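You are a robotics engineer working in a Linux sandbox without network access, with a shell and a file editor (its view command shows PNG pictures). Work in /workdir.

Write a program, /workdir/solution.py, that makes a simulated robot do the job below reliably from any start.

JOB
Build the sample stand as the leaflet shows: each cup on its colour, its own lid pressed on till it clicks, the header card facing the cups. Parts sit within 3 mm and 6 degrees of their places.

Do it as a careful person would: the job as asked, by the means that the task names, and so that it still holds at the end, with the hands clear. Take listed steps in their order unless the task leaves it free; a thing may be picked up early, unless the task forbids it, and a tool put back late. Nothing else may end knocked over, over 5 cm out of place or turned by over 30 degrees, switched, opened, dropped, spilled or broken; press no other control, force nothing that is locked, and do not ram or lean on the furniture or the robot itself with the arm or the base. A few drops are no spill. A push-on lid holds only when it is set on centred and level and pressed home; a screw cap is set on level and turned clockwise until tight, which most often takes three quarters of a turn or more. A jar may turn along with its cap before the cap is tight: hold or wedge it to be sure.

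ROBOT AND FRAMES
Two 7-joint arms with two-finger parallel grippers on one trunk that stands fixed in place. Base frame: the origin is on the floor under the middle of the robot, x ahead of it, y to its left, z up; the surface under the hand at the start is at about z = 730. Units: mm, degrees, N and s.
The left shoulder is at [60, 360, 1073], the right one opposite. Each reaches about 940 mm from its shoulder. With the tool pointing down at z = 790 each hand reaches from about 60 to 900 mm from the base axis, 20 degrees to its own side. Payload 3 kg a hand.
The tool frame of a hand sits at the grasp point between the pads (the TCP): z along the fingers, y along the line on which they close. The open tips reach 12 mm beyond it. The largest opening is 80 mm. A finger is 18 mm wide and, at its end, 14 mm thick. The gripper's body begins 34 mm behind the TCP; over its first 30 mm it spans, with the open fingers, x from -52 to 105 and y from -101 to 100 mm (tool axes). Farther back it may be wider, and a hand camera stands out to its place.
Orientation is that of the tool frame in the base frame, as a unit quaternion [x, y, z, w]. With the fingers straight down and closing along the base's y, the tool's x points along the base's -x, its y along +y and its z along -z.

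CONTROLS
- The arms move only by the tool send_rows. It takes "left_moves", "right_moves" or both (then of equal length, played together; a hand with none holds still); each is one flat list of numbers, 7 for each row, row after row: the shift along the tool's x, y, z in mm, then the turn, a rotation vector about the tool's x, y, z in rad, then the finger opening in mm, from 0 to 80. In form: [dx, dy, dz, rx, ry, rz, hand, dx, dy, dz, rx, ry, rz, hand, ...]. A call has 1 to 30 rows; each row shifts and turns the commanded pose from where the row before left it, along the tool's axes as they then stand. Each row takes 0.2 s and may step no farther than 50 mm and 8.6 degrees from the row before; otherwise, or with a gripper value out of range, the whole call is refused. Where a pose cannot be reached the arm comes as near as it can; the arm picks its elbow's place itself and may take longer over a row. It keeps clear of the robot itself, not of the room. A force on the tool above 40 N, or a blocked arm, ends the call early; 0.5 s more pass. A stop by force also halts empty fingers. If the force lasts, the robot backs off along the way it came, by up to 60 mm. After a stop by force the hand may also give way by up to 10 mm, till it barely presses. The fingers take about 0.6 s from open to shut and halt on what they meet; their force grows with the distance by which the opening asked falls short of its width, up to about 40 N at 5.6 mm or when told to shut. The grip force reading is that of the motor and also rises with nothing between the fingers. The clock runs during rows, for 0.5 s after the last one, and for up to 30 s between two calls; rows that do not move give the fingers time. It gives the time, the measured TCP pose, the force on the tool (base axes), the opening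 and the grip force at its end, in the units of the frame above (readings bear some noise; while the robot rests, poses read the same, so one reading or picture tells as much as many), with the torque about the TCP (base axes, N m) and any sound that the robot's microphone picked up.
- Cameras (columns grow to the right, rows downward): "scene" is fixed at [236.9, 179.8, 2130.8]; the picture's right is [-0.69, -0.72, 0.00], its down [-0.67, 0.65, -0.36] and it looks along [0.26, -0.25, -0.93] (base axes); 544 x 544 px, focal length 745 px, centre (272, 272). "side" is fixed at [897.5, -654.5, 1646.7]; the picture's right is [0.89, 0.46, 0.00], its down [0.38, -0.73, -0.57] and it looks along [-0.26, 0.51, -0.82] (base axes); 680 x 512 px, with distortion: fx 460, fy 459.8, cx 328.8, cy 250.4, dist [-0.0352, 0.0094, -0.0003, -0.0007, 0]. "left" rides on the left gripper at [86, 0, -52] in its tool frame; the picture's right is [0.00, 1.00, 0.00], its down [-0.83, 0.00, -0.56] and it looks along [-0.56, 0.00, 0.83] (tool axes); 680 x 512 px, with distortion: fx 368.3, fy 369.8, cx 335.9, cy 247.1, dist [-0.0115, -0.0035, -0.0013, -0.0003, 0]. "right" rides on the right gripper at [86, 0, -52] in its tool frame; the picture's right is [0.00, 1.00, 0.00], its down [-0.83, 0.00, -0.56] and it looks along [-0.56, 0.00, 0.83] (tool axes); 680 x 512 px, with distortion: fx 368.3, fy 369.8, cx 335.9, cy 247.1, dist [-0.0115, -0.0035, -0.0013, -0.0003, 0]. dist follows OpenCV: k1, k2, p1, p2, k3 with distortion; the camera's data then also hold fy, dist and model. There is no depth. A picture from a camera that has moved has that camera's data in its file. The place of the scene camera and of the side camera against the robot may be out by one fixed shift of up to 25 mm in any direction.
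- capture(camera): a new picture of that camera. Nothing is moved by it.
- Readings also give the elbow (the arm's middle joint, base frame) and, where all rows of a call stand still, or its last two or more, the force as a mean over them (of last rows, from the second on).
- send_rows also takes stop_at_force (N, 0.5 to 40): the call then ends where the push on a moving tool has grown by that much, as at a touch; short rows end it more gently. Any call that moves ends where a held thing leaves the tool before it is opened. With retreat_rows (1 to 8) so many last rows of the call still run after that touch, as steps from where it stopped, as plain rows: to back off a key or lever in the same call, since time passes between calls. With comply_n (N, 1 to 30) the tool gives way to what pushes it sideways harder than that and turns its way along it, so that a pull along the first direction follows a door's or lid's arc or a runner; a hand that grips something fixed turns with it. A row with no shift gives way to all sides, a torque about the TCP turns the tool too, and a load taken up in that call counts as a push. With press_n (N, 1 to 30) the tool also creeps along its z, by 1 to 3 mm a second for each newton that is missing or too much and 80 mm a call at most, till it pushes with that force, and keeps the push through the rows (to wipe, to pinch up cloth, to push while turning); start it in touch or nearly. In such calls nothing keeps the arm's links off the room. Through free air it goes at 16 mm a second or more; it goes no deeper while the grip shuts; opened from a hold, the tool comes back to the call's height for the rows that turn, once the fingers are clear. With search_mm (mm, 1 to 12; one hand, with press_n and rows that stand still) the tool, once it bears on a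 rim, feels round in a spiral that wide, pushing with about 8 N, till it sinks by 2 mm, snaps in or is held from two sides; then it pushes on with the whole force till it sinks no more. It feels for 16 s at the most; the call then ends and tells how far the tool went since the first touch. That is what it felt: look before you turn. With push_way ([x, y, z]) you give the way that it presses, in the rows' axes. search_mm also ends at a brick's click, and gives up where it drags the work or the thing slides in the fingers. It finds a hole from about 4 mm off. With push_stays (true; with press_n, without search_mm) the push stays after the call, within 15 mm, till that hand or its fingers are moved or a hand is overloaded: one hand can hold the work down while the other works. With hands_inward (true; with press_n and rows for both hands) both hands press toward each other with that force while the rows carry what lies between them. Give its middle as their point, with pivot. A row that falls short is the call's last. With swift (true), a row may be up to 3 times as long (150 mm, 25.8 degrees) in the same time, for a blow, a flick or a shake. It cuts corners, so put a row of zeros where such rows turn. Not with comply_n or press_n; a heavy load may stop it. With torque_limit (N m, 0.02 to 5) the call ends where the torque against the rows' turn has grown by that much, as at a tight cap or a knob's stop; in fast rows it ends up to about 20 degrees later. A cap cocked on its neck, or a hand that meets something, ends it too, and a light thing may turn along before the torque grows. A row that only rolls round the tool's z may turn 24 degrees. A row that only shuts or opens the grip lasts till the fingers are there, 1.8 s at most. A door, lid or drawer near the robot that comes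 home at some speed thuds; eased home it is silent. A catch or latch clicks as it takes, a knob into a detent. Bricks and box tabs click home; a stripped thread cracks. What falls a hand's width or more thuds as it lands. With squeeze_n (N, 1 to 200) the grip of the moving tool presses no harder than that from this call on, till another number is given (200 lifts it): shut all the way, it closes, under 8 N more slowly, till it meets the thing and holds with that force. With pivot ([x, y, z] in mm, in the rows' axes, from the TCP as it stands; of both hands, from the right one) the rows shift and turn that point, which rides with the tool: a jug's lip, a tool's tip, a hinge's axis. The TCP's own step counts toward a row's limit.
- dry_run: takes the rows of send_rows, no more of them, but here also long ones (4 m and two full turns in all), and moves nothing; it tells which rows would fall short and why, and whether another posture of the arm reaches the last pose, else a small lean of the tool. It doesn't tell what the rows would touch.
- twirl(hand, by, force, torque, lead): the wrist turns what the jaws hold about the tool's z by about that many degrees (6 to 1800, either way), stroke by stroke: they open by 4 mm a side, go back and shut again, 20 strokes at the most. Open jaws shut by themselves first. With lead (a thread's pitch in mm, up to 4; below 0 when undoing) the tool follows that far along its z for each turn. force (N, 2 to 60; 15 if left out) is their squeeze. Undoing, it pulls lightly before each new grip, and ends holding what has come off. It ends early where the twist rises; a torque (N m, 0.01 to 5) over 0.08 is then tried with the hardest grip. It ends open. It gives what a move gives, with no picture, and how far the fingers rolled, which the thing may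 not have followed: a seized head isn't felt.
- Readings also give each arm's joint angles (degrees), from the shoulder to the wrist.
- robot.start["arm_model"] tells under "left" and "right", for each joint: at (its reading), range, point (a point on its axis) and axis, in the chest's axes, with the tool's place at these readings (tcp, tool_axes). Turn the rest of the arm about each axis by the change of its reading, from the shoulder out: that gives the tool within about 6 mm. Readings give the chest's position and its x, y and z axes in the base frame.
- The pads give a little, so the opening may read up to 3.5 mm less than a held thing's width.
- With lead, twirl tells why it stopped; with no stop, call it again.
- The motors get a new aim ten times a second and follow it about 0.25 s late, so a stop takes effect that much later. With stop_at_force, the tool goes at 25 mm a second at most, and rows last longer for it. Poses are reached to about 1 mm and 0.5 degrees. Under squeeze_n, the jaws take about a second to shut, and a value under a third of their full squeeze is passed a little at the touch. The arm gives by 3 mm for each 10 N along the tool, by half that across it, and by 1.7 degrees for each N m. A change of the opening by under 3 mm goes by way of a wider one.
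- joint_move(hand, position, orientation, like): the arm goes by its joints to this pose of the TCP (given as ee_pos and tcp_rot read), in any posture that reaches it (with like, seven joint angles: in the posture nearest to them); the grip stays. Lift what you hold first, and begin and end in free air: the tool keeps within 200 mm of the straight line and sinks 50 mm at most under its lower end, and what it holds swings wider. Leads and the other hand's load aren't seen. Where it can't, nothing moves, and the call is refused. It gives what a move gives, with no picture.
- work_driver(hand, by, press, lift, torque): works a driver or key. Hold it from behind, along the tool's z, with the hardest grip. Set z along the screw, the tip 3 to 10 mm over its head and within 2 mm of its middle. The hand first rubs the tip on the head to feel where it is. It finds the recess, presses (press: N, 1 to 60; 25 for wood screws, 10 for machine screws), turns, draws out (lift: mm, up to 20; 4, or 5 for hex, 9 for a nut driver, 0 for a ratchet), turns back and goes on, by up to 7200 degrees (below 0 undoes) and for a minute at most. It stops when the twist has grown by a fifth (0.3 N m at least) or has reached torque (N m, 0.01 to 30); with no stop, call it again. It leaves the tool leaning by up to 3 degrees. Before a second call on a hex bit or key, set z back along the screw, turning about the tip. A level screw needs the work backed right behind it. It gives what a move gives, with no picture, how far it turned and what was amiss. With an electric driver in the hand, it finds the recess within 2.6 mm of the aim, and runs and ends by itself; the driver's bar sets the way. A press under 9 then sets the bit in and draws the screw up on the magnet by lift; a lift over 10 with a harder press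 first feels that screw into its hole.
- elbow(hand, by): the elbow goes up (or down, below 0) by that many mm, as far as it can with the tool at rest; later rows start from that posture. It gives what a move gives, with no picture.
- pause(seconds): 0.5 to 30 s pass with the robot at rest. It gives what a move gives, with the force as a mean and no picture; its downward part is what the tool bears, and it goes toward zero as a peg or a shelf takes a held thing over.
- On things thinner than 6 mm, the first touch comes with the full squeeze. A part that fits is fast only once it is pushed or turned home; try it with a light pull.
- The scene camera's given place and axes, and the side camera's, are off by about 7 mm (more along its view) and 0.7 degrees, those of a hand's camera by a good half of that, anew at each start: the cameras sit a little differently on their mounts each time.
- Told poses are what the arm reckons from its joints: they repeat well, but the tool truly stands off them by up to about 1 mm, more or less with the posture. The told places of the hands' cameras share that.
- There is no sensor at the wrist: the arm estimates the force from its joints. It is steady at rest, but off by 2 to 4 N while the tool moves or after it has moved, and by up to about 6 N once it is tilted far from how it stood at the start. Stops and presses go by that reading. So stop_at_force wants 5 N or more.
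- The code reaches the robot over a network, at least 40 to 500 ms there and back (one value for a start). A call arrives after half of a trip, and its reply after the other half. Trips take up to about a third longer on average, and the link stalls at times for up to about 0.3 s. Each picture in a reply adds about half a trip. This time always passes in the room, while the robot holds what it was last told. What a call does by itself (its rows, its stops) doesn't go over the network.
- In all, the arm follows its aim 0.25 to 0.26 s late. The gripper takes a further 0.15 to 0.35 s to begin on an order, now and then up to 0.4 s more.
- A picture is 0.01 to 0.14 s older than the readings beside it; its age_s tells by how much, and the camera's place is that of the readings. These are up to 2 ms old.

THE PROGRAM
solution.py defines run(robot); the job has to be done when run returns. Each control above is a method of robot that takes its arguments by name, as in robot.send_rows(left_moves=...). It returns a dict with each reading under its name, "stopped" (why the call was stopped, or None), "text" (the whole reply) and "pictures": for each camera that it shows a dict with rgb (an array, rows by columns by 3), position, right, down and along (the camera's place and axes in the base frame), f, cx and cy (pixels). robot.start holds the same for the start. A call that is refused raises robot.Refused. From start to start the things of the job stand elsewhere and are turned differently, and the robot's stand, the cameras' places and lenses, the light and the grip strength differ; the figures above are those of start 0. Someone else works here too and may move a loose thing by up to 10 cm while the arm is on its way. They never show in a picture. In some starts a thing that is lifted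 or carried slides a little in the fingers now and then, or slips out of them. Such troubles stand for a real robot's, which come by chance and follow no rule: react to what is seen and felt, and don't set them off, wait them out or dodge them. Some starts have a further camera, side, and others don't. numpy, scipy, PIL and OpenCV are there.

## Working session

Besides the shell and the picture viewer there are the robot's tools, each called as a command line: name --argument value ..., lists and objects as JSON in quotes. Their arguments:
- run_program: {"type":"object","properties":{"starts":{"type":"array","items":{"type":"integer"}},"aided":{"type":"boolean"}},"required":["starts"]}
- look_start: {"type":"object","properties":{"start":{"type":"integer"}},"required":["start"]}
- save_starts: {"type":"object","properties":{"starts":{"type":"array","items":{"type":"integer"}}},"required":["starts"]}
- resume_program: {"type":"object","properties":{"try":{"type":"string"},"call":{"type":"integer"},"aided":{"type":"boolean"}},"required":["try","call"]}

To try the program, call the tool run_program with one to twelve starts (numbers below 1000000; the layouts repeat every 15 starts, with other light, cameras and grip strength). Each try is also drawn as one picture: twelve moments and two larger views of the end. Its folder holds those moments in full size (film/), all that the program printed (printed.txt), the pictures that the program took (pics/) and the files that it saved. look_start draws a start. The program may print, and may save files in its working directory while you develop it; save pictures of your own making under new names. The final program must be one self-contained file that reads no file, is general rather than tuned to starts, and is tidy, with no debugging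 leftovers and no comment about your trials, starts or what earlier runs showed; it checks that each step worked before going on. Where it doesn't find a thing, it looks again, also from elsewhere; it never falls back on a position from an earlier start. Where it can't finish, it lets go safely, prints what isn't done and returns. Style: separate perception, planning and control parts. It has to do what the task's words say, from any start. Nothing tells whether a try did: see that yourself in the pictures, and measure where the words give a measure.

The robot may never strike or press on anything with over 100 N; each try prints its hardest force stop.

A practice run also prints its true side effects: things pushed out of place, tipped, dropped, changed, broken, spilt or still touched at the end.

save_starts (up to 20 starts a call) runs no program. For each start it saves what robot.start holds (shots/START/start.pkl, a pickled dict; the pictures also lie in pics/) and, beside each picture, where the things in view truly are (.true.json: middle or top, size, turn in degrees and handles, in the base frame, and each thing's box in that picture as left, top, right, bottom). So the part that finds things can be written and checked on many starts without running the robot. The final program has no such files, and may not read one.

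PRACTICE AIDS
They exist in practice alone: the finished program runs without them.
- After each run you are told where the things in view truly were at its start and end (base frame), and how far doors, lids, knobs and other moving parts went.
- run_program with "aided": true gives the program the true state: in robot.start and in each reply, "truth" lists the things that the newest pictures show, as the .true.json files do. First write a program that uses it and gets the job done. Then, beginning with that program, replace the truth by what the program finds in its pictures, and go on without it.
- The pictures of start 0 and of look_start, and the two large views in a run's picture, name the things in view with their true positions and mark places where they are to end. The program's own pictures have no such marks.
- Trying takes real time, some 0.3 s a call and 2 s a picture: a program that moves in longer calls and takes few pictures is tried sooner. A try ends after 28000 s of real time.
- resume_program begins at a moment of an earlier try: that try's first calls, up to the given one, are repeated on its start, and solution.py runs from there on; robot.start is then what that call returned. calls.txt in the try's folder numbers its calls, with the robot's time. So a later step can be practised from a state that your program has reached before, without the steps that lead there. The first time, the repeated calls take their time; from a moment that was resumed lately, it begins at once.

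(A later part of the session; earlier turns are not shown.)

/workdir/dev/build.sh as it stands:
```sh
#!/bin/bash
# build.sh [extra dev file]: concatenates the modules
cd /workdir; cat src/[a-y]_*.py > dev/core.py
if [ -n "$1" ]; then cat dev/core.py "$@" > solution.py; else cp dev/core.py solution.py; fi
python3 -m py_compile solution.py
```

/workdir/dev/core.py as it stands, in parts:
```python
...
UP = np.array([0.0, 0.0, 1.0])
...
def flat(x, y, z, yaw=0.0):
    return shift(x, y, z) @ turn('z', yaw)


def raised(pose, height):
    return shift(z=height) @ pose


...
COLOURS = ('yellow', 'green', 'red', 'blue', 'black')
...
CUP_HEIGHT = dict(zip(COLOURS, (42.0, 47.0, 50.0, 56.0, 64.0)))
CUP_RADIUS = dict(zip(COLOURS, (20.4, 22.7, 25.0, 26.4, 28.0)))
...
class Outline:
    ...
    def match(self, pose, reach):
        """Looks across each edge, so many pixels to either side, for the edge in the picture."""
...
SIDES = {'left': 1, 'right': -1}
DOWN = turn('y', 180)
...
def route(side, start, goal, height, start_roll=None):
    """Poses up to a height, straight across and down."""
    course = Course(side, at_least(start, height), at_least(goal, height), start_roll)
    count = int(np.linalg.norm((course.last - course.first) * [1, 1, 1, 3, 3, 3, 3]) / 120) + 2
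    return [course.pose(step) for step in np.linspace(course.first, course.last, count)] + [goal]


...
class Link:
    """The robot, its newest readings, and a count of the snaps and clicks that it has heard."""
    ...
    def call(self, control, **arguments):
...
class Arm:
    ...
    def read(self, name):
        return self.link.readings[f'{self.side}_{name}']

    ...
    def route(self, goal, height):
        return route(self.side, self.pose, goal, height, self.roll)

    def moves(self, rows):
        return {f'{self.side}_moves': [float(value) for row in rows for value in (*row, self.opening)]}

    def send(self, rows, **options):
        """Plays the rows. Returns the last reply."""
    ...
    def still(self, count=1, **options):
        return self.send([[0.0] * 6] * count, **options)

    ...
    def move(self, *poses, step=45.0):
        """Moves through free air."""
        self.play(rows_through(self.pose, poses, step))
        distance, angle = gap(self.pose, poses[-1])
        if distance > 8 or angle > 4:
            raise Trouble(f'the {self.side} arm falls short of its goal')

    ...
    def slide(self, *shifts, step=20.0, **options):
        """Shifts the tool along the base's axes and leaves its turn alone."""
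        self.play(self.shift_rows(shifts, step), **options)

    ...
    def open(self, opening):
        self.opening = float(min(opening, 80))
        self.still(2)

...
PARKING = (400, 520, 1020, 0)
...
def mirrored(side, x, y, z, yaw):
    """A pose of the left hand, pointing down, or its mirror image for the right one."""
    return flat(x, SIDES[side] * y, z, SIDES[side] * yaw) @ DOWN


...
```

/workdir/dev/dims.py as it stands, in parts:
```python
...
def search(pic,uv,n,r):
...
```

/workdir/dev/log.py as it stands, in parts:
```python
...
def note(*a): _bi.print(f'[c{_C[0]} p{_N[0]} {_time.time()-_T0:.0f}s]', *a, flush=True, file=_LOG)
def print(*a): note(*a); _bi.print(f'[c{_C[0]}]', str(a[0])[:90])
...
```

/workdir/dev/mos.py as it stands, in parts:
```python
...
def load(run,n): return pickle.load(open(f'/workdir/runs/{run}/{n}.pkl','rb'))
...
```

run_program --starts '[13]' --aided true

```text
start 13: the program ran to its end; ended at 138 s after 310 calls; force stops 0; side effects: none; picture: runs/034_start13/film.png
truly, at the start (base frame, mm): sample stand base middle [598.0, -102.0, 741.0], turned -85.0 degrees; holed shelf middle [712.0, -85.0, 734.0], turned -90.0 degrees; wooden upright middle [633.0, 283.0, 758.0], turned -149.0 degrees; dark cross peg middle [752.0, -319.0, 734.0], turned -46.0 degrees; wooden upright middle [799.0, -39.0, 758.0], turned -47.0 degrees; dark cross peg middle [789.0, -254.0, 734.0], turned 127.0 degrees; header card middle [877.0, -358.0, 793.0], turned -87.0 degrees; yellow sample cup middle [561.0, 238.0, 751.0], turned -127.0 degrees; green sample cup middle [451.0, -64.0, 753.0], turned 86.0 degrees; red sample cup middle [719.0, 290.0, 755.0], turned -108.0 degrees; blue sample cup middle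 [437.0, 162.0, 758.0], turned 128.0 degrees; black sample cup middle [695.0, 180.0, 762.0], turned 161.0 degrees; yellow cup lid middle [368.0, -167.0, 737.0], turned 56.0 degrees; green cup lid middle [739.0, -402.0, 737.0], turned 13.0 degrees; red cup lid middle [646.0, -390.0, 737.0], turned 62.0 degrees; blue cup lid middle [399.0, -288.0, 737.0], turned 150.0 degrees
truly, at the end (base frame, mm): sample stand base middle [598.0, -102.0, 741.0], turned -85.0 degrees; holed shelf middle [712.0, -85.0, 734.0], turned -90.0 degrees; wooden upright middle [633.0, 283.0, 758.0], turned -149.0 degrees; dark cross peg middle [752.0, -319.0, 734.0], turned -46.0 degrees; wooden upright middle [799.0, -39.0, 758.0], turned -47.0 degrees; dark cross peg middle [789.0, -254.0, 734.0], turned 127.0 degrees; header card middle [877.0, -358.0, 793.0], turned -87.0 degrees; yellow sample cup middle [561.0, 239.0, 751.0], turned -129.0 degrees; green sample cup middle [451.0, -64.0, 753.0], turned 86.0 degrees; red sample cup middle [720.0, 290.0, 755.0], turned -105.0 degrees; blue sample cup middle [437.0, 162.0, 758.0], turned 128.0 degrees; black sample cup middle [695.0, 180.0, 762.0], turned 161.0 degrees; yellow cup lid middle [368.0, -167.0, 737.0], turned 56.0 degrees; green cup lid middle [739.0, -402.0, 737.0], turned 13.0 degrees; red cup lid middle [646.0, -390.0, 737.0], turned 62.0 degrees; blue cup lid middle [399.0, -288.0, 737.0], turned 150.0 degrees
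```

```bash
cd /workdir; cat runs/034_start13/log.txt | cut -c1-400; sed -n 1,50p runs/034_start13/calls.txt | tr '\n' ';'; ls runs/034_start13; python3 - <<'EOF'
import numpy as np, cv2
a=np.load('runs/034_start13/k0.npy'); print(a.shape)
cv2.imwrite('/tmp/v.png', np.hstack([a[0],a[-1]])[...,::-1])
EOF
```

```text
[c39 p0 48s] yellow sq 1 dent 5 | 2.2:0.6(0.6) 7.9:0.6(0.7) 9.0:0.6(0.8) 10.1:0.6(1.0) 11.2:0.6(0.4) 12.3:0.6(1.3) 13.4:0.6(0.3)
[c77 p0 92s] yellow sq 1 dent 3 | 2.2:2.6(1.7) 7.9:2.8(1.2) 9.0:2.8(1.0) 10.1:2.8(1.2) 11.2:2.8(1.0) 12.3:2.8(1.1) 13.4:2.8(1.0)
[c115 p0 136s] yellow sq 1 dent 99 | 3.0:2.6(0.8) 8.7:2.6(1.4) 9.7:2.6(1.0) 10.8:2.6(1.6) 11.9:2.6(1.1) 13.0:2.6(1.3) 14.1:2.6(1.1)
[c117 p0 139s]   send_rows {'squeeze_n': 200} stopped in row 1 (left hand): the held thing left the tool; the commanded pose is now the measured one
[c153 p0 177s] yellow sq 200 dent 3 | 1.6:0.1(2.7)S 7.3:2.8(1.5) 8.4:2.8(1.1) 9.5:2.8(1.6) 10.6:2.8(0.6) 11.7:2.8(1.3) 12.8:2.8(1.4)
[c194 p0 229s] red sq 1 dent 5 | 2.8:2.6(1.7) 8.8:2.6(1.1) 9.9:2.6(1.4) 11.0:2.6(1.3) 12.1:2.6(0.1) 13.2:2.6(1.5) 14.3:2.6(1.3)
[c196 p0 233s]   send_rows {'squeeze_n': 1} stopped in row 1 (left hand): the held thing left the tool; the commanded pose is now the measured one
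[c232 p0 277s] red sq 1 dent 3 | 3.4:3.1(0.9)S 9.1:3.1(1.1) 10.3:3.1(1.1) 11.3:3.1(0.8) 12.4:3.1(1.5) 13.5:3.1(1.3) 14.6:3.1(1.8)
[c270 p0 324s] red sq 1 dent 99 | 2.4:1.7(0.3) 8.3:1.7(1.0) 9.4:1.7(1.1) 10.5:1.7(1.2) 11.6:1.7(1.3) 12.7:1.7(1.4) 13.8:1.7(0.7)
[c272 p0 328s]   send_rows {'squeeze_n': 200} stopped in row 1 (left hand): the held thing left the tool; the commanded pose is now the measured one
[c308 p0 372s] red sq 200 dent 3 | 1.6:3.3(0.0)S 7.4:2.9(1.6) 8.5:2.6(1.7) 9.6:2.9(1.5) 10.7:2.9(1.5) 11.8:2.9(1.7) 12.9:2.6(1.8)
1 3.2 s send_rows;2 5.0 s send_rows;3 7.2 s send_rows;4 7.3 s capture;5 7.4 s capture;6 7.6 s capture;7 7.7 s capture;8 7.9 s capture;9 8.0 s capture;10 8.2 s capture;11 8.4 s capture;12 8.5 s capture;13 8.7 s capture;14 8.8 s capture;15 9.0 s capture;16 9.1 s capture;17 9.3 s capture;18 9.4 s capture;19 9.6 s capture;20 9.7 s capture;21 9.9 s capture;22 10.0 s capture;23 10.2 s capture;24 10.3 s capture;25 10.5 s capture;26 10.6 s capture;27 10.8 s capture;28 10.9 s capture;29 11.1 s capture;30 11.2 s capture;31 11.4 s capture;32 11.5 s capture;33 11.7 s capture;34 12.9 s pause;35 14.0 s pause;36 15.1 s pause;37 16.2 s pause;38 17.3 s pause;39 18.4 s pause;40 20.4 s send_rows;41 22.6 s send_rows;42 22.6 s capture;43 22.8 s capture;44 22.9 s capture;45 23.1 s capture;46 23.3 s capture;47 23.4 s capture;48 23.6 s capture;49 23.7 s capture;50 23.8 s capture;calls.txt
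film
film.png
k0.npy
k1.npy
k2.npy
k3.npy
k4.npy
k5.npy
k6.npy
k7.npy
log.txt
pics
printed.txt
solution.py
(30, 512, 680, 3)
```

View /tmp/v.png

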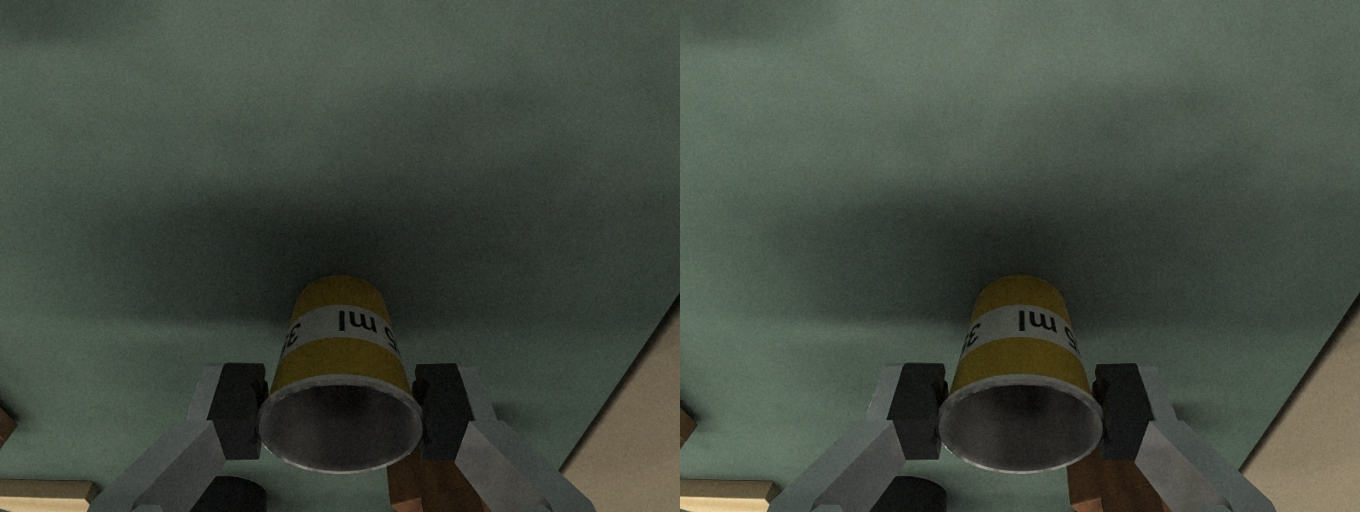

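```bash
cd /workdir; rm runs/034_start13/k*.npy; for r in 023_start5 024_start5; do grep -n -i -B4 -A3 crack runs/$r/printed.txt | cut -c1-200; grep -n "SQUEEZES =\|CUP_DENT =" runs/$r/solution.py; done; grep -n -i -B4 -A3 crack runs/031_start24/log.txt | cut -c1-200; for r in runs/02[2-9]* runs/03[0-2]*; do echo -n "$r "; grep -h "SQUEEZES =\|CUP_DENT =" $r/solution.py | sed -e "s/.*'cup': \([0-9.]*\).*/sq \1/" | tr '\n' ' '; echo; done | awk '{print substr($1,6,3), $2, $3, $6}' | uniq -c
```

```text
166-[c243 p66 734s]   see yellow cup agree 0.83/195 moved [-0.39 -0.42 -0.11  0.   -0.    0.  ]
167-[c245 p66 736s]   settle [-0.7   0.34 -0.9  -0.   -0.   -0.35]
168-[c246 p66 738s]   feel short 0.3 F [ 1.7  0.1 -0.1]
169-[c248 p66 744s]   shut 38.0 1.2
170:[c251 p66 754s]   send_rows {} heard: crack
171-[c252 p66 756s]   shut 32.3 3.7
172-[c255 p67 765s]   hand yellow cup agree 0.70/182 moved [-0.   -0.03  0.48  0.13 -0.17  0.  ]
173-[c255 p67 765s]     width 32.3
--
184-[c263 p69 780s] TAKE green cup left cost 0.0 at [480. 307. 773.] lean 0 roll -38 w 45.4 59  
185-[c265 p70 785s]   see green cup agree 0.82/197 moved [-0.09 -0.29 -0.23  0.    0.   -0.  ]
186-[c267 p70 787s]   settle [ 0.03 -0.79 -0.02  0.08  0.08 -0.19]
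187-[c268 p70 790s]   feel short -0.18 F [ 0.9 -0.7 -1.7]
188:[c272 p70 805s]   send_rows {} heard: crack
189-[c273 p70 807s]   shut 35.0 3.7
190-[c276 p71 819s]   hand green cup agree 0.71/182 moved [ 1.81  0.   -1.43 -0.14 -0.84  0.  ]
191-[c276 p71 819s]     width 35.0
1527:SQUEEZES = {'upright': (30,), 'shelf': (200,), 'peg': (20,), 'cup': (1.5, 2.2, 2.9, 3.6, 4.3), 'lid': (20,), 'card': (30,)}
1-{'yellow': [585.0, 323.0, 751.0], 'green': [480.0, 307.0, 753.0], 'red': [856.0, 362.0, 755.0], 'blue': [666.0, 352.0, 758.0], 'black': [504.0, 162.0, 762.0]}
2-yellow 5 3 4.2(2.7)! 4.8(2.9)! 4.8(1.5) 4.8(1.5) 4.8(1.4) 4.8(2.1) 4.8(1.9) 4.8(2.3) 4.8(1.9)
3:yellow 5 3 3.5(1.4) 4.2(2.6)! 11.1(11.7)!CRACK 5.2(2.0) 5.2(1.4) 5.2(1.6) 4.8(1.6) 4.8(2.1) 4.8(1.3)
4-yellow 5 3 4.5(2.1) 4.5(2.0) 4.5(2.2) 4.5(1.6) 4.5(2.3) 4.5(2.3) 4.5(2.4) 4.5(1.9) 4.5(2.0)
5-green 5 1.5 1.8(1.4) 1.8(0.7) 1.8(1.1) 1.8(1.0) 1.8(0.6) 1.8(1.4) 1.8(0.8) 1.8(0.8) 1.8(0.9)
6-green 5 1.5 2.5(1.1) 2.5(1.6) 2.5(0.7) 2.5(0.9) 2.5(0.8) 2.5(1.3) 2.5(0.5) 2.5(0.8) 2.5(0.9)
1527:SQUEEZES = {'upright': (30,), 'shelf': (200,), 'peg': (20,), 'cup': (1.5, 2.2, 2.9, 3.6, 4.3), 'lid': (20,), 'card': (30,)}
231-[c314 p74 827s] TAKE red cup left cost 0.0 at [787. 328. 775.] lean 0 roll 16 w 50.0 64   [-36.8, 51.4, 64.2, 113.7, -58.3, 56.0, -35.1]
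232-[c317 p75 833s]   see red cup agree 0.83/198 moved [-0.41  0.12  0.51  0.    0.    0.  ]
233-[c319 p75 835s]   settle [ 0.39  0.53  0.58  0.08 -0.14 -0.01]
234-[c320 p75 837s]   feel short 0.52 F [ 0.5  1.7 -0.1]
235:[c323 p75 844s]   pause {'seconds': 1.0} heard: crack
236-[c326 p75 851s]   shut 44.9 0.2
237-[c328 p76 854s]   hand red cup agree 0.56/190 moved [ 0.01  0.04  0.51  0.07  0.03 -0.  ]
238-[c328 p76 854s]     width 45.2
      1 022 sq  
      4 023 sq  
      2 024 sq  
      6 025 sq  
      1 026 sq  
      4 027 sq 1 5.0
      1 028   
      1 029   
     12 030 sq 1 5.0
      2 031 sq 3 5.0
     12 032 sq 1 5.0
```

```bash
cd /workdir; cat > dev/t31.py <<'EOF'
import re, glob, sys
D = dict(yellow=40.8, green=45.4, red=50, blue=52.8, black=56)
for r in sorted(glob.glob('/workdir/runs/0*')):
    n = int(r.split('/')[-1][:3])
    if n < int(sys.argv[1]) or n in (33, 34): continue
    try: L = open(r + '/log.txt').read().split('\n')
    except FileNotFoundError: L = open(r + '/printed.txt').read().split('\n')
    times = {int(l.split()[0]): float(l.split()[1]) for l in open(r + '/calls.txt')}
    out = []; cur = None; full = []
    for l in L:
        m = re.match(r'\[c(\d+)', l); c = int(m[1]) if m else 0
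        m = re.search(r'TAKE (\w+) (\w+)', l)
        if m: cur = m[1] if m[2] == 'cup' else None; flag = ''; kind = m[1]
        if 'feel short' in l: c0 = c
        if cur and 'left the tool' in l: flag += 'S'
        if cur and 'crack' in l: flag += 'CRACK'
        m = re.search(r'  shut ([\d.]+) ([\d.]+)', l)
        if m and cur:
            out.append(f'{cur[:3]} {D[cur] - float(m[1]):.1f}/{m[2]}{flag}({times[c0+1]-times[c0]:.1f}s,{c-c0-1})'); cur = None
        elif m and kind == 'holed' or m and kind == 'shelf': full.append(m[2])
    print(r.split('/')[-1], full[:1], ' '.join(out))
EOF
python3 dev/t31.py 25
```

```text
025_start1 [] 
025_start20 [] 
025_start27 [] 
025_start3 [] 
025_start5 [] 
025_start8 [] 
026_start4 [] 
027_start12 ['22.1'] 
027_start13 ['45.6'] 
027_start19 ['37.8'] 
027_start22 ['35.1'] yel 2.1/0.7(2.9s,1) gre 3.5/1.2(2.7s,1) red 0.7/1.4(2.4s,1)
028_start19 [] 
029_start19 [] 
030_start12 ['21.3'] yel 2.6/1.0(3.7s,1) gre 4.8/1.8S(3.2s,1) red 0.3/1.1(2.7s,1) blu 1.2/1.5(2.9s,1) bla 0.6/1.6(2.3s,1)
030_start13 ['44.9'] yel 1.0/1.1(2.0s,1) gre 2.4/0.9(2.6s,1) red 3.3/1.5(3.2s,2) blu 0.8/0.5(2.2s,1) bla 3.6/1.2(3.2s,1)
030_start15 ['21.9'] yel 1.3/1.3(2.6s,1) gre 0.9/1.0(2.4s,1) red -0.2/1.0(3.5s,1) blu 1.1/1.7(2.6s,1) bla 0.1/1.2(2.6s,1)
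030_start16 ['22.7'] yel 3.2/1.6S(3.5s,1) gre 4.2/1.4S(4.1s,2) red 1.0/1.3(3.0s,1) blu 4.8/1.0S(3.5s,2) bla 3.7/1.0S(3.7s,2)
030_start17 ['22.9'] yel 2.1/2.0(3.1s,2) gre 4.0/1.9S(3.9s,2) red 3.8/1.5S(4.2s,3) blu 0.2/1.4(2.7s,1)
030_start18 ['19.9'] yel 1.6/1.0(2.9s,1) gre 1.6/1.0(1.9s,1) red 0.9/1.1(1.9s,1) blu 4.1/1.4S(5.2s,2) bla 0.7/0.8(2.7s,1) bla 1.6/1.4(3.5s,1)
030_start19 ['37.9'] 
030_start21 ['28.6'] yel 0.4/1.3(2.0s,1) gre 3.0/2.5(3.2s,1) red 2.4/0.9(2.6s,1) blu 5.2/0.1(2.0s,1) blu 1.7/1.8(2.5s,1) bla 4.2/2.3S(3.6s,3)
030_start22 ['35.3'] yel 3.0/1.4(3.1s,1) yel 1.1/1.7(2.7s,1) gre 1.6/0.9(2.3s,1) red 1.7/1.6(2.6s,1) blu 1.6/1.6(2.2s,1) bla 0.6/1.6(2.2s,1)
030_start24 ['32.9'] 
030_start25 ['42.1'] yel 0.3/1.5(2.3s,1) gre 2.6/0.9(2.8s,1) red 2.0/0.9(2.5s,1) blu 1.6/1.0(3.2s,1) bla 1.8/0.8(2.9s,1)
030_start5 ['31.7'] yel 2.2/1.2(2.3s,1) gre 2.8/1.2(2.1s,1) red 2.5/1.0(3.0s,1) blu 1.3/1.0(2.6s,1) bla 3.5/0.8(2.6s,1) bla 0.6/1.2(2.0s,1)
031_start17 ['23.0'] yel 3.4/2.1(3.3s,1) gre 4.1/1.8(3.5s,2) red 4.2/1.8(3.1s,2) blu 4.8/1.5S(3.6s,3)
031_start24 ['33.2'] yel 4.7/1.6(3.2s,6) gre 4.8/2.1(4.3s,3) red 5.1/0.2CRACK(2.3s,5) blu 5.2/0.7S(4.1s,1) blu 3.8/3.1(2.9s,2)
032_start12 ['21.9'] yel 3.8/2.0(4.6s,2) gre 0.3/1.8(2.2s,1) red 3.9/1.9(3.2s,1) blu 1.2/0.6(2.9s,1) bla 3.4/0.6(3.3s,1)
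032_start13 ['44.6'] yel 2.8/1.0(3.8s,1) gre 1.0/1.4(2.0s,1) red 1.9/1.5(2.2s,1) blu 3.3/1.4(2.8s,1) bla 1.5/1.6(2.4s,1)
032_start17 ['23.0'] yel 2.1/1.5(2.7s,1) gre 1.9/0.8(3.1s,1) red 0.1/0.7(3.5s,1) blu 1.0/1.6(2.5s,1) bla 5.9/0.1(3.3s,2)
032_start18 ['20.3'] yel 1.3/1.4(2.8s,1) gre 1.4/1.2(2.2s,1) red 1.4/0.7(3.2s,1) blu 2.6/0.4(3.0s,1) bla 4.3/1.6(3.1s,1)
032_start19 ['38.0'] yel 1.9/0.8(2.8s,1) gre 1.6/0.9(2.9s,1) red 0.7/1.3(3.6s,1) blu 4.7/1.7(3.8s,1) bla 2.4/1.4(2.6s,1)
032_start21 ['29.3'] yel 0.4/1.0(2.9s,1) gre 1.6/2.0(2.6s,1) red 1.9/1.2(2.0s,1) blu 2.5/0.7(3.6s,1) bla 4.5/2.1S(3.3s,4)
032_start22 ['35.1'] yel 1.8/1.6(2.3s,1) gre 4.4/1.4(4.3s,1) red 1.0/1.4(2.5s,1) blu 2.6/0.8(2.8s,1) bla 0.3/1.0(2.3s,1)
032_start24 ['33.1'] yel 0.4/1.3(3.8s,1) gre 0.8/0.9(2.1s,1) gre 2.4/0.6(2.3s,1) gre 4.7/0.7S(4.2s,1) red 2.5/0.7(2.5s,1) red 2.5/1.2(2.5s,1) blu 2.5/0.8(2.9s,1) bla 3.0/1.4(2.1s,1)
032_start25 ['41.6'] yel 1.8/1.8(2.7s,1) gre 3.2/1.3(2.8s,1) red 1.0/1.3(2.6s,1) blu 1.6/1.0(2.6s,1) bla 1.5/1.3(3.1s,1)
032_start26 ['28.6'] yel 1.4/0.9(2.9s,1) gre 4.4/1.1SCRACK(3.1s,3) red 4.9/1.6S(3.7s,2) blu 4.9/2.1(4.4s,2) blu 2.0/2.5(2.6s,1) blu 1.6/1.2(2.0s,1) bla 2.6/1.4(3.2s,1) bla 1.9/1.0(2.6s,1)
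032_start29 ['21.2'] yel 4.4/1.2(2.9s,1) gre 1.3/1.1(2.3s,1) red 4.6/2.1(3.4s,2) blu 4.8/1.2(4.0s,1) bla 1.2/1.3(2.3s,1)
032_start38 ['36.0'] yel 1.5/1.2(2.5s,1) gre 0.9/0.5(2.3s,1) red 1.4/1.3(2.1s,1) blu 2.1/0.8(2.3s,1) bla 3.8/1.8(2.3s,1) bla 2.0/1.0(2.1s,1)
```

```bash
cd /workdir; cat > dev/x6.py <<'EOF'
MODES = [(1, 99, 14), (1, 99, 3.5), (1, 7.5, 14)]
REPEAT = 6
def run(robot):
    link = Link(robot); arms = {s: Arm(link, s) for s in SIDES}
    truth = {t['name']: t for t in robot.start['truth']}
    def trial(arm, colour, squeeze, dent, before):
        D = 2 * CUP_RADIUS[colour]
        arm.opening = D + before; arm.still(1)
        arm.opening = max(0.0, D - dent)
        t0 = link.readings['time_s']
        out = ''
        for i in range(3):
            rep = arm.still(1, squeeze_n=squeeze) if i == 0 else link.call('pause', seconds=0.5)
            if i == 0: out += f"[{rep['time_s'] - t0:.1f}s]"
            out += f"{D - arm.width:.1f}" + ('S' if rep['stopped'] else '') + ('CRACK' if 'crack' in rep['text'] else '') + '>'
        return out[:-1] + f"({arm.read('finger_force')})"
    for colour in COLOURS:
        if f'{colour} sample cup' not in truth: continue
        x, y, _ = truth[f'{colour} sample cup']['centre']
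        if x > 800: continue
        side = 'left' if y > 0 else 'right'
        arm = arms[side]
        tool = flat(x, y, 730 + max(39.2, CUP_HEIGHT[colour] - 4)) @ DOWN
        arm.opening = 2 * CUP_RADIUS[colour] + 14
        try: arm.move(*arm.route(raised(tool, 60), 950)); arm.move(tool, step=8)
        except Trouble as t: note(t); continue
        for mode in MODES:
            note('RESULT', colour, mode, *(trial(arm, colour, *mode) for _ in range(REPEAT)))
        arm.open(80); arm.slide(180 * UP)
        arm.move(*arm.route(mirrored(side, *PARKING), 950))
EOF
dev/build.sh dev/log.py dev/x6.py
```

```text
(no output)
```

run_program --starts '[13,26]' --aided true

```text
start 13: the program ran to its end; ended at 584 s after 385 calls; force stops 0; side effects: ss cup green broken; picture: runs/035_start13/film.png
truly, at the start (base frame, mm): sample stand base middle [598.0, -102.0, 741.0], turned -85.0 degrees; holed shelf middle [712.0, -85.0, 734.0], turned -90.0 degrees; wooden upright middle [633.0, 283.0, 758.0], turned -149.0 degrees; dark cross peg middle [752.0, -319.0, 734.0], turned -46.0 degrees; wooden upright middle [799.0, -39.0, 758.0], turned -47.0 degrees; dark cross peg middle [789.0, -254.0, 734.0], turned 127.0 degrees; header card middle [877.0, -358.0, 793.0], turned -87.0 degrees; yellow sample cup middle [561.0, 238.0, 751.0], turned -127.0 degrees; green sample cup middle [451.0, -64.0, 753.0], turned 86.0 degrees; red sample cup middle [719.0, 290.0, 755.0], turned -108.0 degrees; blue sample cup middle [437.0, 162.0, 758.0], turned 128.0 degrees; black sample cup middle [695.0, 180.0, 762.0], turned 161.0 degrees; yellow cup lid middle [368.0, -167.0, 737.0], turned 56.0 degrees; green cup lid middle [739.0, -402.0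, 737.0], turned 13.0 degrees; red cup lid middle [646.0, -390.0, 737.0], turned 62.0 degrees; blue cup lid middle [399.0, -288.0, 737.0], turned 150.0 degrees
truly, at the end (base frame, mm): sample stand base middle [598.0, -102.0, 741.0], turned -85.0 degrees; holed shelf middle [712.0, -85.0, 734.0], turned -90.0 degrees; wooden upright middle [633.0, 283.0, 758.0], turned -149.0 degrees; dark cross peg middle [752.0, -319.0, 734.0], turned -46.0 degrees; wooden upright middle [799.0, -39.0, 758.0], turned -47.0 degrees; dark cross peg middle [789.0, -254.0, 734.0], turned 127.0 degrees; header card middle [877.0, -358.0, 793.0], turned -87.0 degrees; yellow sample cup middle [560.0, 238.0, 751.0], turned -135.0 degrees; green sample cup middle [450.0, -65.0, 753.0], turned 83.0 degrees; red sample cup middle [719.0, 291.0, 755.0], turned -106.0 degrees; blue sample cup middle [437.0, 163.0, 758.0], turned 132.0 degrees; black sample cup middle [695.0, 180.0, 762.0], turned 165.0 degrees; yellow cup lid middle [368.0, -167.0, 737.0], turned 56.0 degrees; green cup lid middle [739.0, -402.0, 737.0], turned 13.0 degrees; red cup lid middle [646.0, -390.0, 737.0], turned 62.0 degrees; blue cup lid middle [399.0, -288.0, 737.0], turned 150.0 degrees

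start 26: the program ran to its end; ended at 470 s after 308 calls; force stops 0; side effects: ss cup yellow broken; ss cup green broken; picture: runs/035_start26/film.png
truly, at the start (base frame, mm): sample stand base middle [462.0, 64.0, 741.0], turned 48.0 degrees; holed shelf middle [704.0, -11.0, 734.0], turned -96.0 degrees; wooden upright middle [723.0, 282.0, 758.0], turned -8.0 degrees; dark cross peg middle [771.0, 244.0, 734.0], turned 15.0 degrees; wooden upright middle [789.0, 115.0, 758.0], turned -178.0 degrees; dark cross peg middle [887.0, -270.0, 734.0], turned 133.0 degrees; header card middle [820.0, -321.0, 793.0], turned -90.0 degrees; yellow sample cup middle [505.0, 291.0, 751.0], turned 22.0 degrees; green sample cup middle [403.0, 308.0, 753.0], turned 68.0 degrees; red sample cup middle [811.0, 331.0, 755.0], turned 83.0 degrees; blue sample cup middle [701.0, 380.0, 758.0], turned -89.0 degrees; black sample cup middle [594.0, 300.0, 762.0], turned 47.0 degrees; yellow cup lid middle [655.0, -307.0, 737.0], turned 100.0 degrees; green cup lid middle [568.0, -241.0, 737.0], turned 37.0 degrees; red cup lid middle [685.0, -377.0, 737.0], turned 85.0 degrees; blue cup lid middle [385.0, -270.0, 737.0], turned 149.0 degrees
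truly, at the end (base frame, mm): sample stand base middle [462.0, 64.0, 741.0], turned 48.0 degrees; holed shelf middle [704.0, -11.0, 734.0], turned -96.0 degrees; wooden upright middle [723.0, 282.0, 758.0], turned -8.0 degrees; dark cross peg middle [771.0, 244.0, 734.0], turned 15.0 degrees; wooden upright middle [789.0, 115.0, 758.0], turned -178.0 degrees; dark cross peg middle [887.0, -270.0, 734.0], turned 133.0 degrees; header card middle [820.0, -321.0, 793.0], turned -90.0 degrees; yellow sample cup middle [502.0, 290.0, 751.0], turned 15.0 degrees; green sample cup middle [396.0, 308.0, 753.0], turned 75.0 degrees; red sample cup middle [811.0, 331.0, 755.0], turned 83.0 degrees; blue sample cup middle [701.0, 380.0, 758.0], turned -88.0 degrees; black sample cup middle [593.0, 300.0, 762.0], turned 45.0 degrees; yellow cup lid middle [655.0, -307.0, 737.0], turned 100.0 degrees; green cup lid middle [568.0, -241.0, 737.0], turned 37.0 degrees; red cup lid middle [685.0, -377.0, 737.0], turned 85.0 degrees; blue cup lid middle [385.0, -270.0, 737.0], turned 149.0 degrees
```

```bash
cd /workdir; grep -h RESULT runs/035_start*/log.txt | cut -d' ' -f5-
```

```text
yellow (1, 99, 14) [2.2s]0.8>0.6>0.6(1.2) [2.6s]2.8>2.8>2.8(1.2) [2.5s]1.7>1.7>1.7(1.3) [2.2s]0.6>0.6>0.6(0.9) [2.2s]2.8>2.8>2.8(1.2) [2.2s]3.3>3.3>3.3(1.7)
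yellow (1, 99, 3.5) [1.6s]1.9>1.9>1.9(1.0) [1.6s]1.7>1.7>1.7(1.4) [1.4s]2.4>2.4>2.4(1.1) [1.4s]0.8>0.6>0.6(1.4) [1.3s]0.6S>4.7>4.7(2.3) [1.6s]2.4>2.4>2.4(0.8)
yellow (1, 7.5, 14) [2.2s]2.4>2.4>2.4(1.6) [2.8s]2.2>2.2>2.2(0.5) [3.8s]4.5>4.5>4.5(2.4) [3.2s]1.2>1.2>1.2(1.1) [2.8s]2.6>2.6>2.8(2.2) [2.2s]3.3>3.3>3.3(2.4)
green (1, 99, 14) [2.2s]0.1>0.1>0.1(0.9) [2.8s]0.3>0.3>0.3(0.8) [3.2s]0.1>0.1>0.1(1.2) [2.8s]2.6>2.6>2.6(0.7) [2.0s]0.1>0.1>0.1(1.0) [2.6s]2.2>2.2>2.2(1.1)
green (1, 99, 3.5) [1.6s]1.7>1.7>1.7(1.0) [1.4s]2.4>2.4>2.4(0.9) [2.3s]4.9>4.7>4.7(1.8) [2.3s]7.0>9.3>12.0CRACK(10.8) [2.5s]7.2>7.2>7.2(0.8) [1.8s]4.0>4.0>4.0(1.1)
green (1, 7.5, 14) [2.2s]5.4>5.4>5.4(1.6) [2.6s]5.6>5.6>5.6(1.8) [2.4s]4.9>4.9>4.9(1.1) [2.6s]4.7>4.7>4.7(1.0) [2.4s]4.9>4.9>4.9(1.3) [2.4s]5.4>5.2>5.2(1.8)
red (1, 99, 14) [3.7s]4.2>4.2>4.2(1.1) [3.2s]4.0>4.0>4.0(1.7) [2.6s]1.7>1.7>1.7(0.9) [3.6s]4.7S>4.7>4.7(1.9) [3.6s]4.2>4.2>4.2(2.0) [2.8s]3.8>3.5>3.8(2.4)
red (1, 99, 3.5) [1.5s]2.4>2.4>2.2(2.0) [2.8s]4.9>4.9>5.1(2.6) [2.4s]5.1>5.1>5.1(1.7) [2.4s]2.6>2.4>2.6(2.1) [2.4s]3.1>3.1>3.1(2.8) [2.0s]4.2>4.0>4.0(2.5)
red (1, 7.5, 14) [2.3s]1.7>1.7>1.7(2.0) [2.8s]2.2>2.2>2.2(2.0) [2.2s]2.2>2.4>2.4(1.8) [2.2s]2.4>2.4>2.4(1.1) [3.2s]3.3>3.3>3.3(1.4) [2.9s]1.7>1.7>1.7(2.0)
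blue (1, 99, 14) [2.2s]0.6>0.6>0.6(0.2) [2.2s]3.1>3.1>3.1(1.3) [2.1s]2.4>2.4>2.4(0.9) [2.2s]2.9>2.9>2.9(1.0) [2.2s]2.7>2.7>2.7(0.7) [3.2s]4.0S>4.0>4.0(1.3)
blue (1, 99, 3.5) [1.4s]2.0>2.0>2.0(1.0) [2.1s]3.8>3.6>3.6(1.1) [2.0s]3.6>3.6>3.6(1.1) [2.1s]3.6>3.6>3.6(1.2) [1.9s]5.9>5.9>5.9(2.1) [1.6s]2.7>2.7>2.7(1.0)
blue (1, 7.5, 14) [3.0s]3.3>3.3>3.3(1.3) [2.1s]1.3>1.3>1.3(1.8) [3.2s]1.0>1.0>1.0(1.3) [2.2s]2.9>2.7>2.7(1.2) [2.8s]3.6>3.6>3.6(1.2) [2.4s]1.7>1.7>1.7(0.7)
black (1, 99, 14) [2.2s]3.8>3.8>3.8(0.8) [2.4s]2.2>2.2>2.2(1.3) [2.0s]1.0>1.0>1.0(0.5) [2.4s]2.2>2.2>2.2(1.5) [3.6s]2.4>2.4>2.4(0.8) [2.6s]3.1>3.1>3.1(1.4)
black (1, 99, 3.5) [2.0s]3.1>3.1>3.1(0.9) [2.0s]2.9>3.8>7.0(1.8) [2.6s]8.2>8.2>8.2(2.8) [1.6s]4.7>4.7>4.7(2.7) [2.6s]3.6S>6.1>6.1(2.5) [1.6s]3.3>3.3>3.6(1.7)
black (1, 7.5, 14) [3.9s]4.9>4.9>4.7(3.3) [4.9s]6.3S>6.8>6.5(2.4) [3.0s]4.2>4.0>4.0(2.3) [2.8s]1.9>1.9>1.9(1.3) [3.2s]2.2>2.2>2.2(2.6) [2.3s]3.8>3.8>3.8(2.5)
yellow (1, 99, 14) [2.1s]0.3>0.3>0.3(1.4) [3.6s]3.7>3.7>3.7(1.1) [2.4s]2.6>2.6>2.6(0.8) [2.1s]2.7>2.7>2.7(2.5) [4.1s]6.6>6.3>8.5(6.7) [3.7s]2.4S>2.4>2.4(1.1)
yellow (1, 99, 3.5) [2.0s]3.2>3.2>3.4(0.5) [2.4s]5.9>8.2>9.2(9.9) [2.1s]4.9>4.9>4.8(1.9) [2.1s]5.4>5.8>8.5(5.4) [2.1s]2.7>2.7>2.7(1.7) [1.5s]2.6>2.4>2.4(0.9)
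yellow (1, 7.5, 14) [4.2s]5.3>5.4>5.6(1.9) [5.1s]6.5>6.5>6.5(2.7) [3.7s]7.1>7.6CRACK>7.5(1.4) [2.2s]6.6>7.1>7.1(1.5) [3.5s]6.5S>6.3>6.3(2.7) [3.5s]6.5S>6.6>6.5(2.5)
green (1, 99, 14) [4.4s]3.2S>5.6>5.6(2.2) [2.0s]1.4>1.4>1.4(1.1) [4.1s]3.2>3.2>3.2(0.9) [2.0s]1.0>1.2>1.0(1.1) [2.0s]0.5>0.5>0.5(1.0) [2.8s]1.4>1.4>1.4(1.5)
green (1, 99, 3.5) [2.5s]3.7>3.7>3.7(1.1) [2.9s]3.7>5.3>8.7(5.4) [1.4s]1.5>1.5>1.5(1.4) [2.6s]3.7>3.9>3.9(1.5) [2.0s]3.9>3.9>3.9(2.1) [2.1s]7.8>9.4>10.7(10.5)
green (1, 7.5, 14) [2.9s]6.5>7.0CRACK>7.7(0.1) [3.8s]6.1>6.1>6.1(1.5) [2.6s]7.5>7.3>7.3(2.0) [2.4s]6.1>6.1>6.1(1.4) [2.8s]7.0>7.0>7.0(2.0) [3.5s]7.8S>7.8>7.8(2.0)
blue (1, 99, 14) [3.5s]3.2>3.2>3.2(1.7) [2.0s]0.4>0.4>0.4(0.6) [2.8s]1.5>1.5>1.5(1.1) [2.0s]0.4>0.4>0.4(0.7) [2.0s]2.5>2.6>2.6(1.4) [2.0s]0.3>0.3>0.3(1.1)
blue (1, 99, 3.5) [1.5s]2.0>2.0>2.0(1.1) [1.4s]2.5>2.6>2.6(1.0) [1.8s]3.5S>3.7>3.7(1.1) [1.6s]2.3>2.3>2.3(1.3) [1.4s]1.5S>5.2>5.4(1.9) [1.5s]2.0>2.0>2.0(1.7)
blue (1, 7.5, 14) [2.2s]0.8>0.8>0.8(0.6) [2.2s]1.6>1.6>1.6(1.2) [2.0s]0.3>0.3>0.3(1.0) [2.0s]0.4>0.4>0.4(0.9) [3.8s]-0.1>-0.1>-0.1(1.4) [3.9s]3.2>3.2>3.2(1.3)
black (1, 99, 14) [3.5s]3.0S>5.2>5.7(2.3) [2.4s]1.9>1.9>1.9(1.1) [3.5s]4.3>4.3>4.3(1.4) [2.2s]3.1>3.0>3.0(2.2) [3.1s]6.9>7.2>10.1(2.5) [3.4s]2.6>2.6>2.6(1.0)
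black (1, 99, 3.5) [1.6s]2.3>1.9>1.9(2.2) [2.2s]3.1>3.3>3.1(1.8) [2.5s]4.7>4.7>4.7(2.2) [2.0s]2.6>2.8>3.0(1.7) [1.8s]3.0>3.0>3.0(2.2) [1.6s]4.0>3.8>3.6(2.7)
black (1, 7.5, 14) [3.7s]8.4>6.9>7.0(2.3) [2.6s]4.1>4.3>4.3(1.8) [2.4s]3.6>3.6>3.6(2.2) [2.2s]2.6>2.8>2.6(1.8) [2.2s]3.5>3.3>3.3(2.0) [2.2s]2.4>2.4>2.4(2.0)
```

```bash
cd /workdir; cat > dev/x6.py <<'EOF'
def run(robot):
    link = Link(robot); arms = {s: Arm(link, s) for s in SIDES}
    truth = {t['name']: t for t in robot.start['truth']}
    count = itertools.count()
    def trial(arm, colour, squeeze, dent, fine):
        D = 2 * CUP_RADIUS[colour]
        arm.opening = max(0.0, D - dent)
        t0 = link.readings['time_s']
        rep = link.call('send_rows', **arm.moves([[0, 0, 2, 0, 0, 0]]), squeeze_n=squeeze)
        line = [f"{rep['time_s'] - t0:.1f}:{D - arm.width:.1f}({arm.read('finger_force')})" + ('S' if rep['stopped'] else '')]
        shots = []
        for i in range(fine):
            rep = link.call('capture', camera=arm.side)
            shots.append(np.asarray(rep['pictures'][arm.side]['rgb'])[366:380].mean((0, 2)))
            if 'crack' in rep['text']: line.append('CRACK')
        np.save(f'k{next(count)}.npy', np.array(shots))
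        rep = link.call('pause', seconds=0.5)
        line.append(f"{rep['time_s'] - t0:.1f}:{D - arm.width:.1f}({arm.read('finger_force')})" + ('CRACK' if 'crack' in rep['text'] else ''))
        note('RESULT', colour, 'sq', squeeze, 'dent', dent, '|', *line)
        arm.opening = D + 14; arm.still(2); arm.send([[0, 0, -2, 0, 0, 0]])
    for colour, side in (('red', 'left'),):
        arm = arms[side]; x, y, _ = truth[f'{colour} sample cup']['centre']
        tool = flat(x, y, 732 + max(39.2, CUP_HEIGHT[colour] - 4)) @ DOWN
        arm.opening = 2 * CUP_RADIUS[colour] + 14
        arm.move(*arm.route(raised(tool, 40), 950)); arm.move(tool, step=8)
        for squeeze, dent in [(1, 99)] * 4 + [(1, 3)] * 4 + [(200, 3)] * 4 + [(200, 2)] * 2 + [(1, -3)] * 2 + [(200, -3)] * 1:
            trial(arm, colour, squeeze, dent, 28)
        arm.slide(80 * UP)
EOF
dev/build.sh dev/log.py dev/x6.py
```

```text
(no output)
```

run_program --starts '[13]' --aided true

```text
start 13: the program ran to its end; ended at 161 s after 547 calls; force stops 0; side effects: none; picture: runs/036_start13/film.png
truly, at the start (base frame, mm): sample stand base middle [598.0, -102.0, 741.0], turned -85.0 degrees; holed shelf middle [712.0, -85.0, 734.0], turned -90.0 degrees; wooden upright middle [633.0, 283.0, 758.0], turned -149.0 degrees; dark cross peg middle [752.0, -319.0, 734.0], turned -46.0 degrees; wooden upright middle [799.0, -39.0, 758.0], turned -47.0 degrees; dark cross peg middle [789.0, -254.0, 734.0], turned 127.0 degrees; header card middle [877.0, -358.0, 793.0], turned -87.0 degrees; yellow sample cup middle [561.0, 238.0, 751.0], turned -127.0 degrees; green sample cup middle [451.0, -64.0, 753.0], turned 86.0 degrees; red sample cup middle [719.0, 290.0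, 755.0], turned -108.0 degrees; blue sample cup middle [437.0, 162.0, 758.0], turned 128.0 degrees; black sample cup middle [695.0, 180.0, 762.0], turned 161.0 degrees; yellow cup lid middle [368.0, -167.0, 737.0], turned 56.0 degrees; green cup lid middle [739.0, -402.0, 737.0], turned 13.0 degrees; red cup lid middle [646.0, -390.0, 737.0], turned 62.0 degrees; blue cup lid middle [399.0, -288.0, 737.0], turned 150.0 degrees
truly, at the end (base frame, mm): sample stand base middle [598.0, -102.0, 741.0], turned -85.0 degrees; holed shelf middle [712.0, -85.0, 734.0], turned -90.0 degrees; wooden upright middle [633.0, 283.0, 758.0], turned -149.0 degrees; dark cross peg middle [752.0, -319.0, 734.0], turned -46.0 degrees; wooden upright middle [799.0, -39.0, 758.0], turned -47.0 degrees; dark cross peg middle [789.0, -254.0, 734.0], turned 127.0 degrees; header card middle [877.0, -358.0, 793.0], turned -87.0 degrees; yellow sample cup middle [561.0, 238.0, 751.0], turned -127.0 degrees; green sample cup middle [451.0, -64.0, 753.0], turned 86.0 degrees; red sample cup middle [720.0, 289.0, 755.0], turned -105.0 degrees; blue sample cup middle [437.0, 162.0, 758.0], turned 128.0 degrees; black sample cup middle [695.0, 180.0, 762.0], turned 161.0 degrees; yellow cup lid middle [368.0, -167.0, 737.0], turned 56.0 degrees; green cup lid middle [739.0, -402.0, 737.0], turned 13.0 degrees; red cup lid middle [646.0, -390.0, 737.0], turned 62.0 degrees; blue cup lid middle [399.0, -288.0, 737.0], turned 150.0 degrees
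```

```bash
cd /workdir; grep -h RESULT runs/036_start*/log.txt | cut -d' ' -f5-; python3 - <<'EOF'
import numpy as np, cv2
from scipy import ndimage
ims=[]
for k in range(17):
    a=np.load(f'runs/036_start13/k{k}.npy')
    g=ndimage.gaussian_filter1d(a,1.0,axis=1,order=1)/ndimage.uniform_filter1d(a,30,axis=1)
    # pad's outer edge (light finger -> dark pad) on the left, and the reverse on the right
    L=g[:,120:260].argmin(1)+120; R=g[:,420:560].argmax(1)+420
    ims.append(cv2.resize((a/a.mean(1,keepdims=True)*110).clip(0,255).astype(np.uint8)[:,130:560],None,fx=1,fy=5,interpolation=0))
    print(k, ' '.join(str(v) for v in R-L))
ims.append(ims[-1]*0)
cv2.imwrite('/tmp/v.png', np.vstack([np.hstack(ims[i:i+3]) for i in range(0,18,3)]))
EOF
```

```text
red sq 1 dent 99 | 2.3:-1.1(0.1) 7.8:1.7(1.2)
red sq 1 dent 99 | 1.4:-4.3(0.2) 6.9:7.0(2.6)
red sq 1 dent 99 | 1.3:-2.2(0.1) 6.8:3.3(2.5)
red sq 1 dent 99 | 1.2:1.5(0.5) 6.7:1.5(0.8)
red sq 1 dent 3 | 1.7:-6.8(0.2) 7.2:3.1(2.0)
red sq 1 dent 3 | 1.4:-1.8(0.0) 6.9:2.2(2.4)
red sq 1 dent 3 | 1.7:-6.8(0.0) 7.1:2.2(1.4)
red sq 1 dent 3 | 1.3:-3.4(0.1) 6.8:2.2(1.8)
red sq 200 dent 3 | 1.3:2.6(2.0) 6.8:2.6(2.3)
red sq 200 dent 3 | 1.3:4.9(2.1) 6.8:3.1(0.9)
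red sq 200 dent 3 | 1.3:2.6(2.0) 6.8:2.6(2.2)
red sq 200 dent 3 | 1.3:4.7(2.3) 6.8:3.1(1.2)
red sq 200 dent 2 | 1.3:1.9(0.1) 6.7:1.9(0.1)
red sq 200 dent 2 | 1.3:1.9(0.0) 6.7:1.9(0.0)
red sq 1 dent -3 | 1.5:-4.1(0.1) 7.0:-3.1(0.2)
red sq 1 dent -3 | 1.7:-10.7(0.2) 7.2:-3.1(0.1)
red sq 200 dent -3 | 1.3:-3.1(0.1) 6.8:-3.1(0.1)
0 221 219 218 219 219 219 218 217 219 219 219 218 219 217 219 219 218 219 219 218 219 218 218 219 218 218 218 219
1 297 296 289 223 291 218 215 212 255 264 256 251 249 250 249 250 250 249 250 249 250 250 249 249 249 249 250 249
2 220 220 214 213 213 212 213 212 213 213 213 263 213 212 213 213 213 213 161 213 213 265 213 212 213 213 212 213
3 219 219 220 167 219 220 218 220 218 219 219 218 219 219 220 219 220 218 219 219 218 219 220 220 219 219 219 219
4 305 294 294 219 281 281 216 221 222 213 249 235 239 264 264 264 213 213 213 214 214 214 213 214 214 214 214 214
5 285 219 214 212 212 212 263 263 279 222 215 216 216 216 216 164 216 216 216 216 216 216 216 217 216 216 216 216
6 233 234 294 294 222 216 217 216 216 216 216 217 216 216 216 216 216 216 216 216 216 216 216 216 216 216 216 216
7 291 281 217 216 216 216 216 216 216 216 216 216 216 216 216 216 216 216 216 216 216 216 216 216 216 216 216 216
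8 214 214 214 214 214 216 214 214 214 214 215 215 214 214 162 214 214 215 214 214 215 215 214 214 215 215 214 214
9 259 258 259 267 279 279 220 216 217 261 258 264 213 213 213 213 213 213 213 213 213 213 213 213 213 213 213 213
10 215 215 215 216 215 214 215 214 215 215 215 214 215 215 214 215 215 214 214 215 215 214 215 215 215 214 215 214
11 259 259 279 279 215 216 216 216 217 215 265 213 213 215 214 214 214 214 214 214 214 214 214 214 214 215 214 214
12 216 217 217 217 218 217 217 217 217 218 218 218 218 217 218 218 217 217 218 218 217 218 218 218 218 218 218 217
13 218 218 218 218 218 218 218 218 218 218 218 218 218 218 218 218 216 218 217 218 218 218 218 218 217 218 218 218
14 294 234 293 229 294 283 283 283 282 282 283 232 232 290 226 226 291 290 291 226 290 225 290 291 225 290 290 290
15 237 242 241 300 237 287 296 299 299 285 282 282 283 282 222 228 302 302 289 291 298 299 230 287 294 294 294 283
16 291 291 291 291 291 290 291 290 290 291 291 291 291 291 291 291 291 291 290 291 290 290 291 291 290 291 291 293
```

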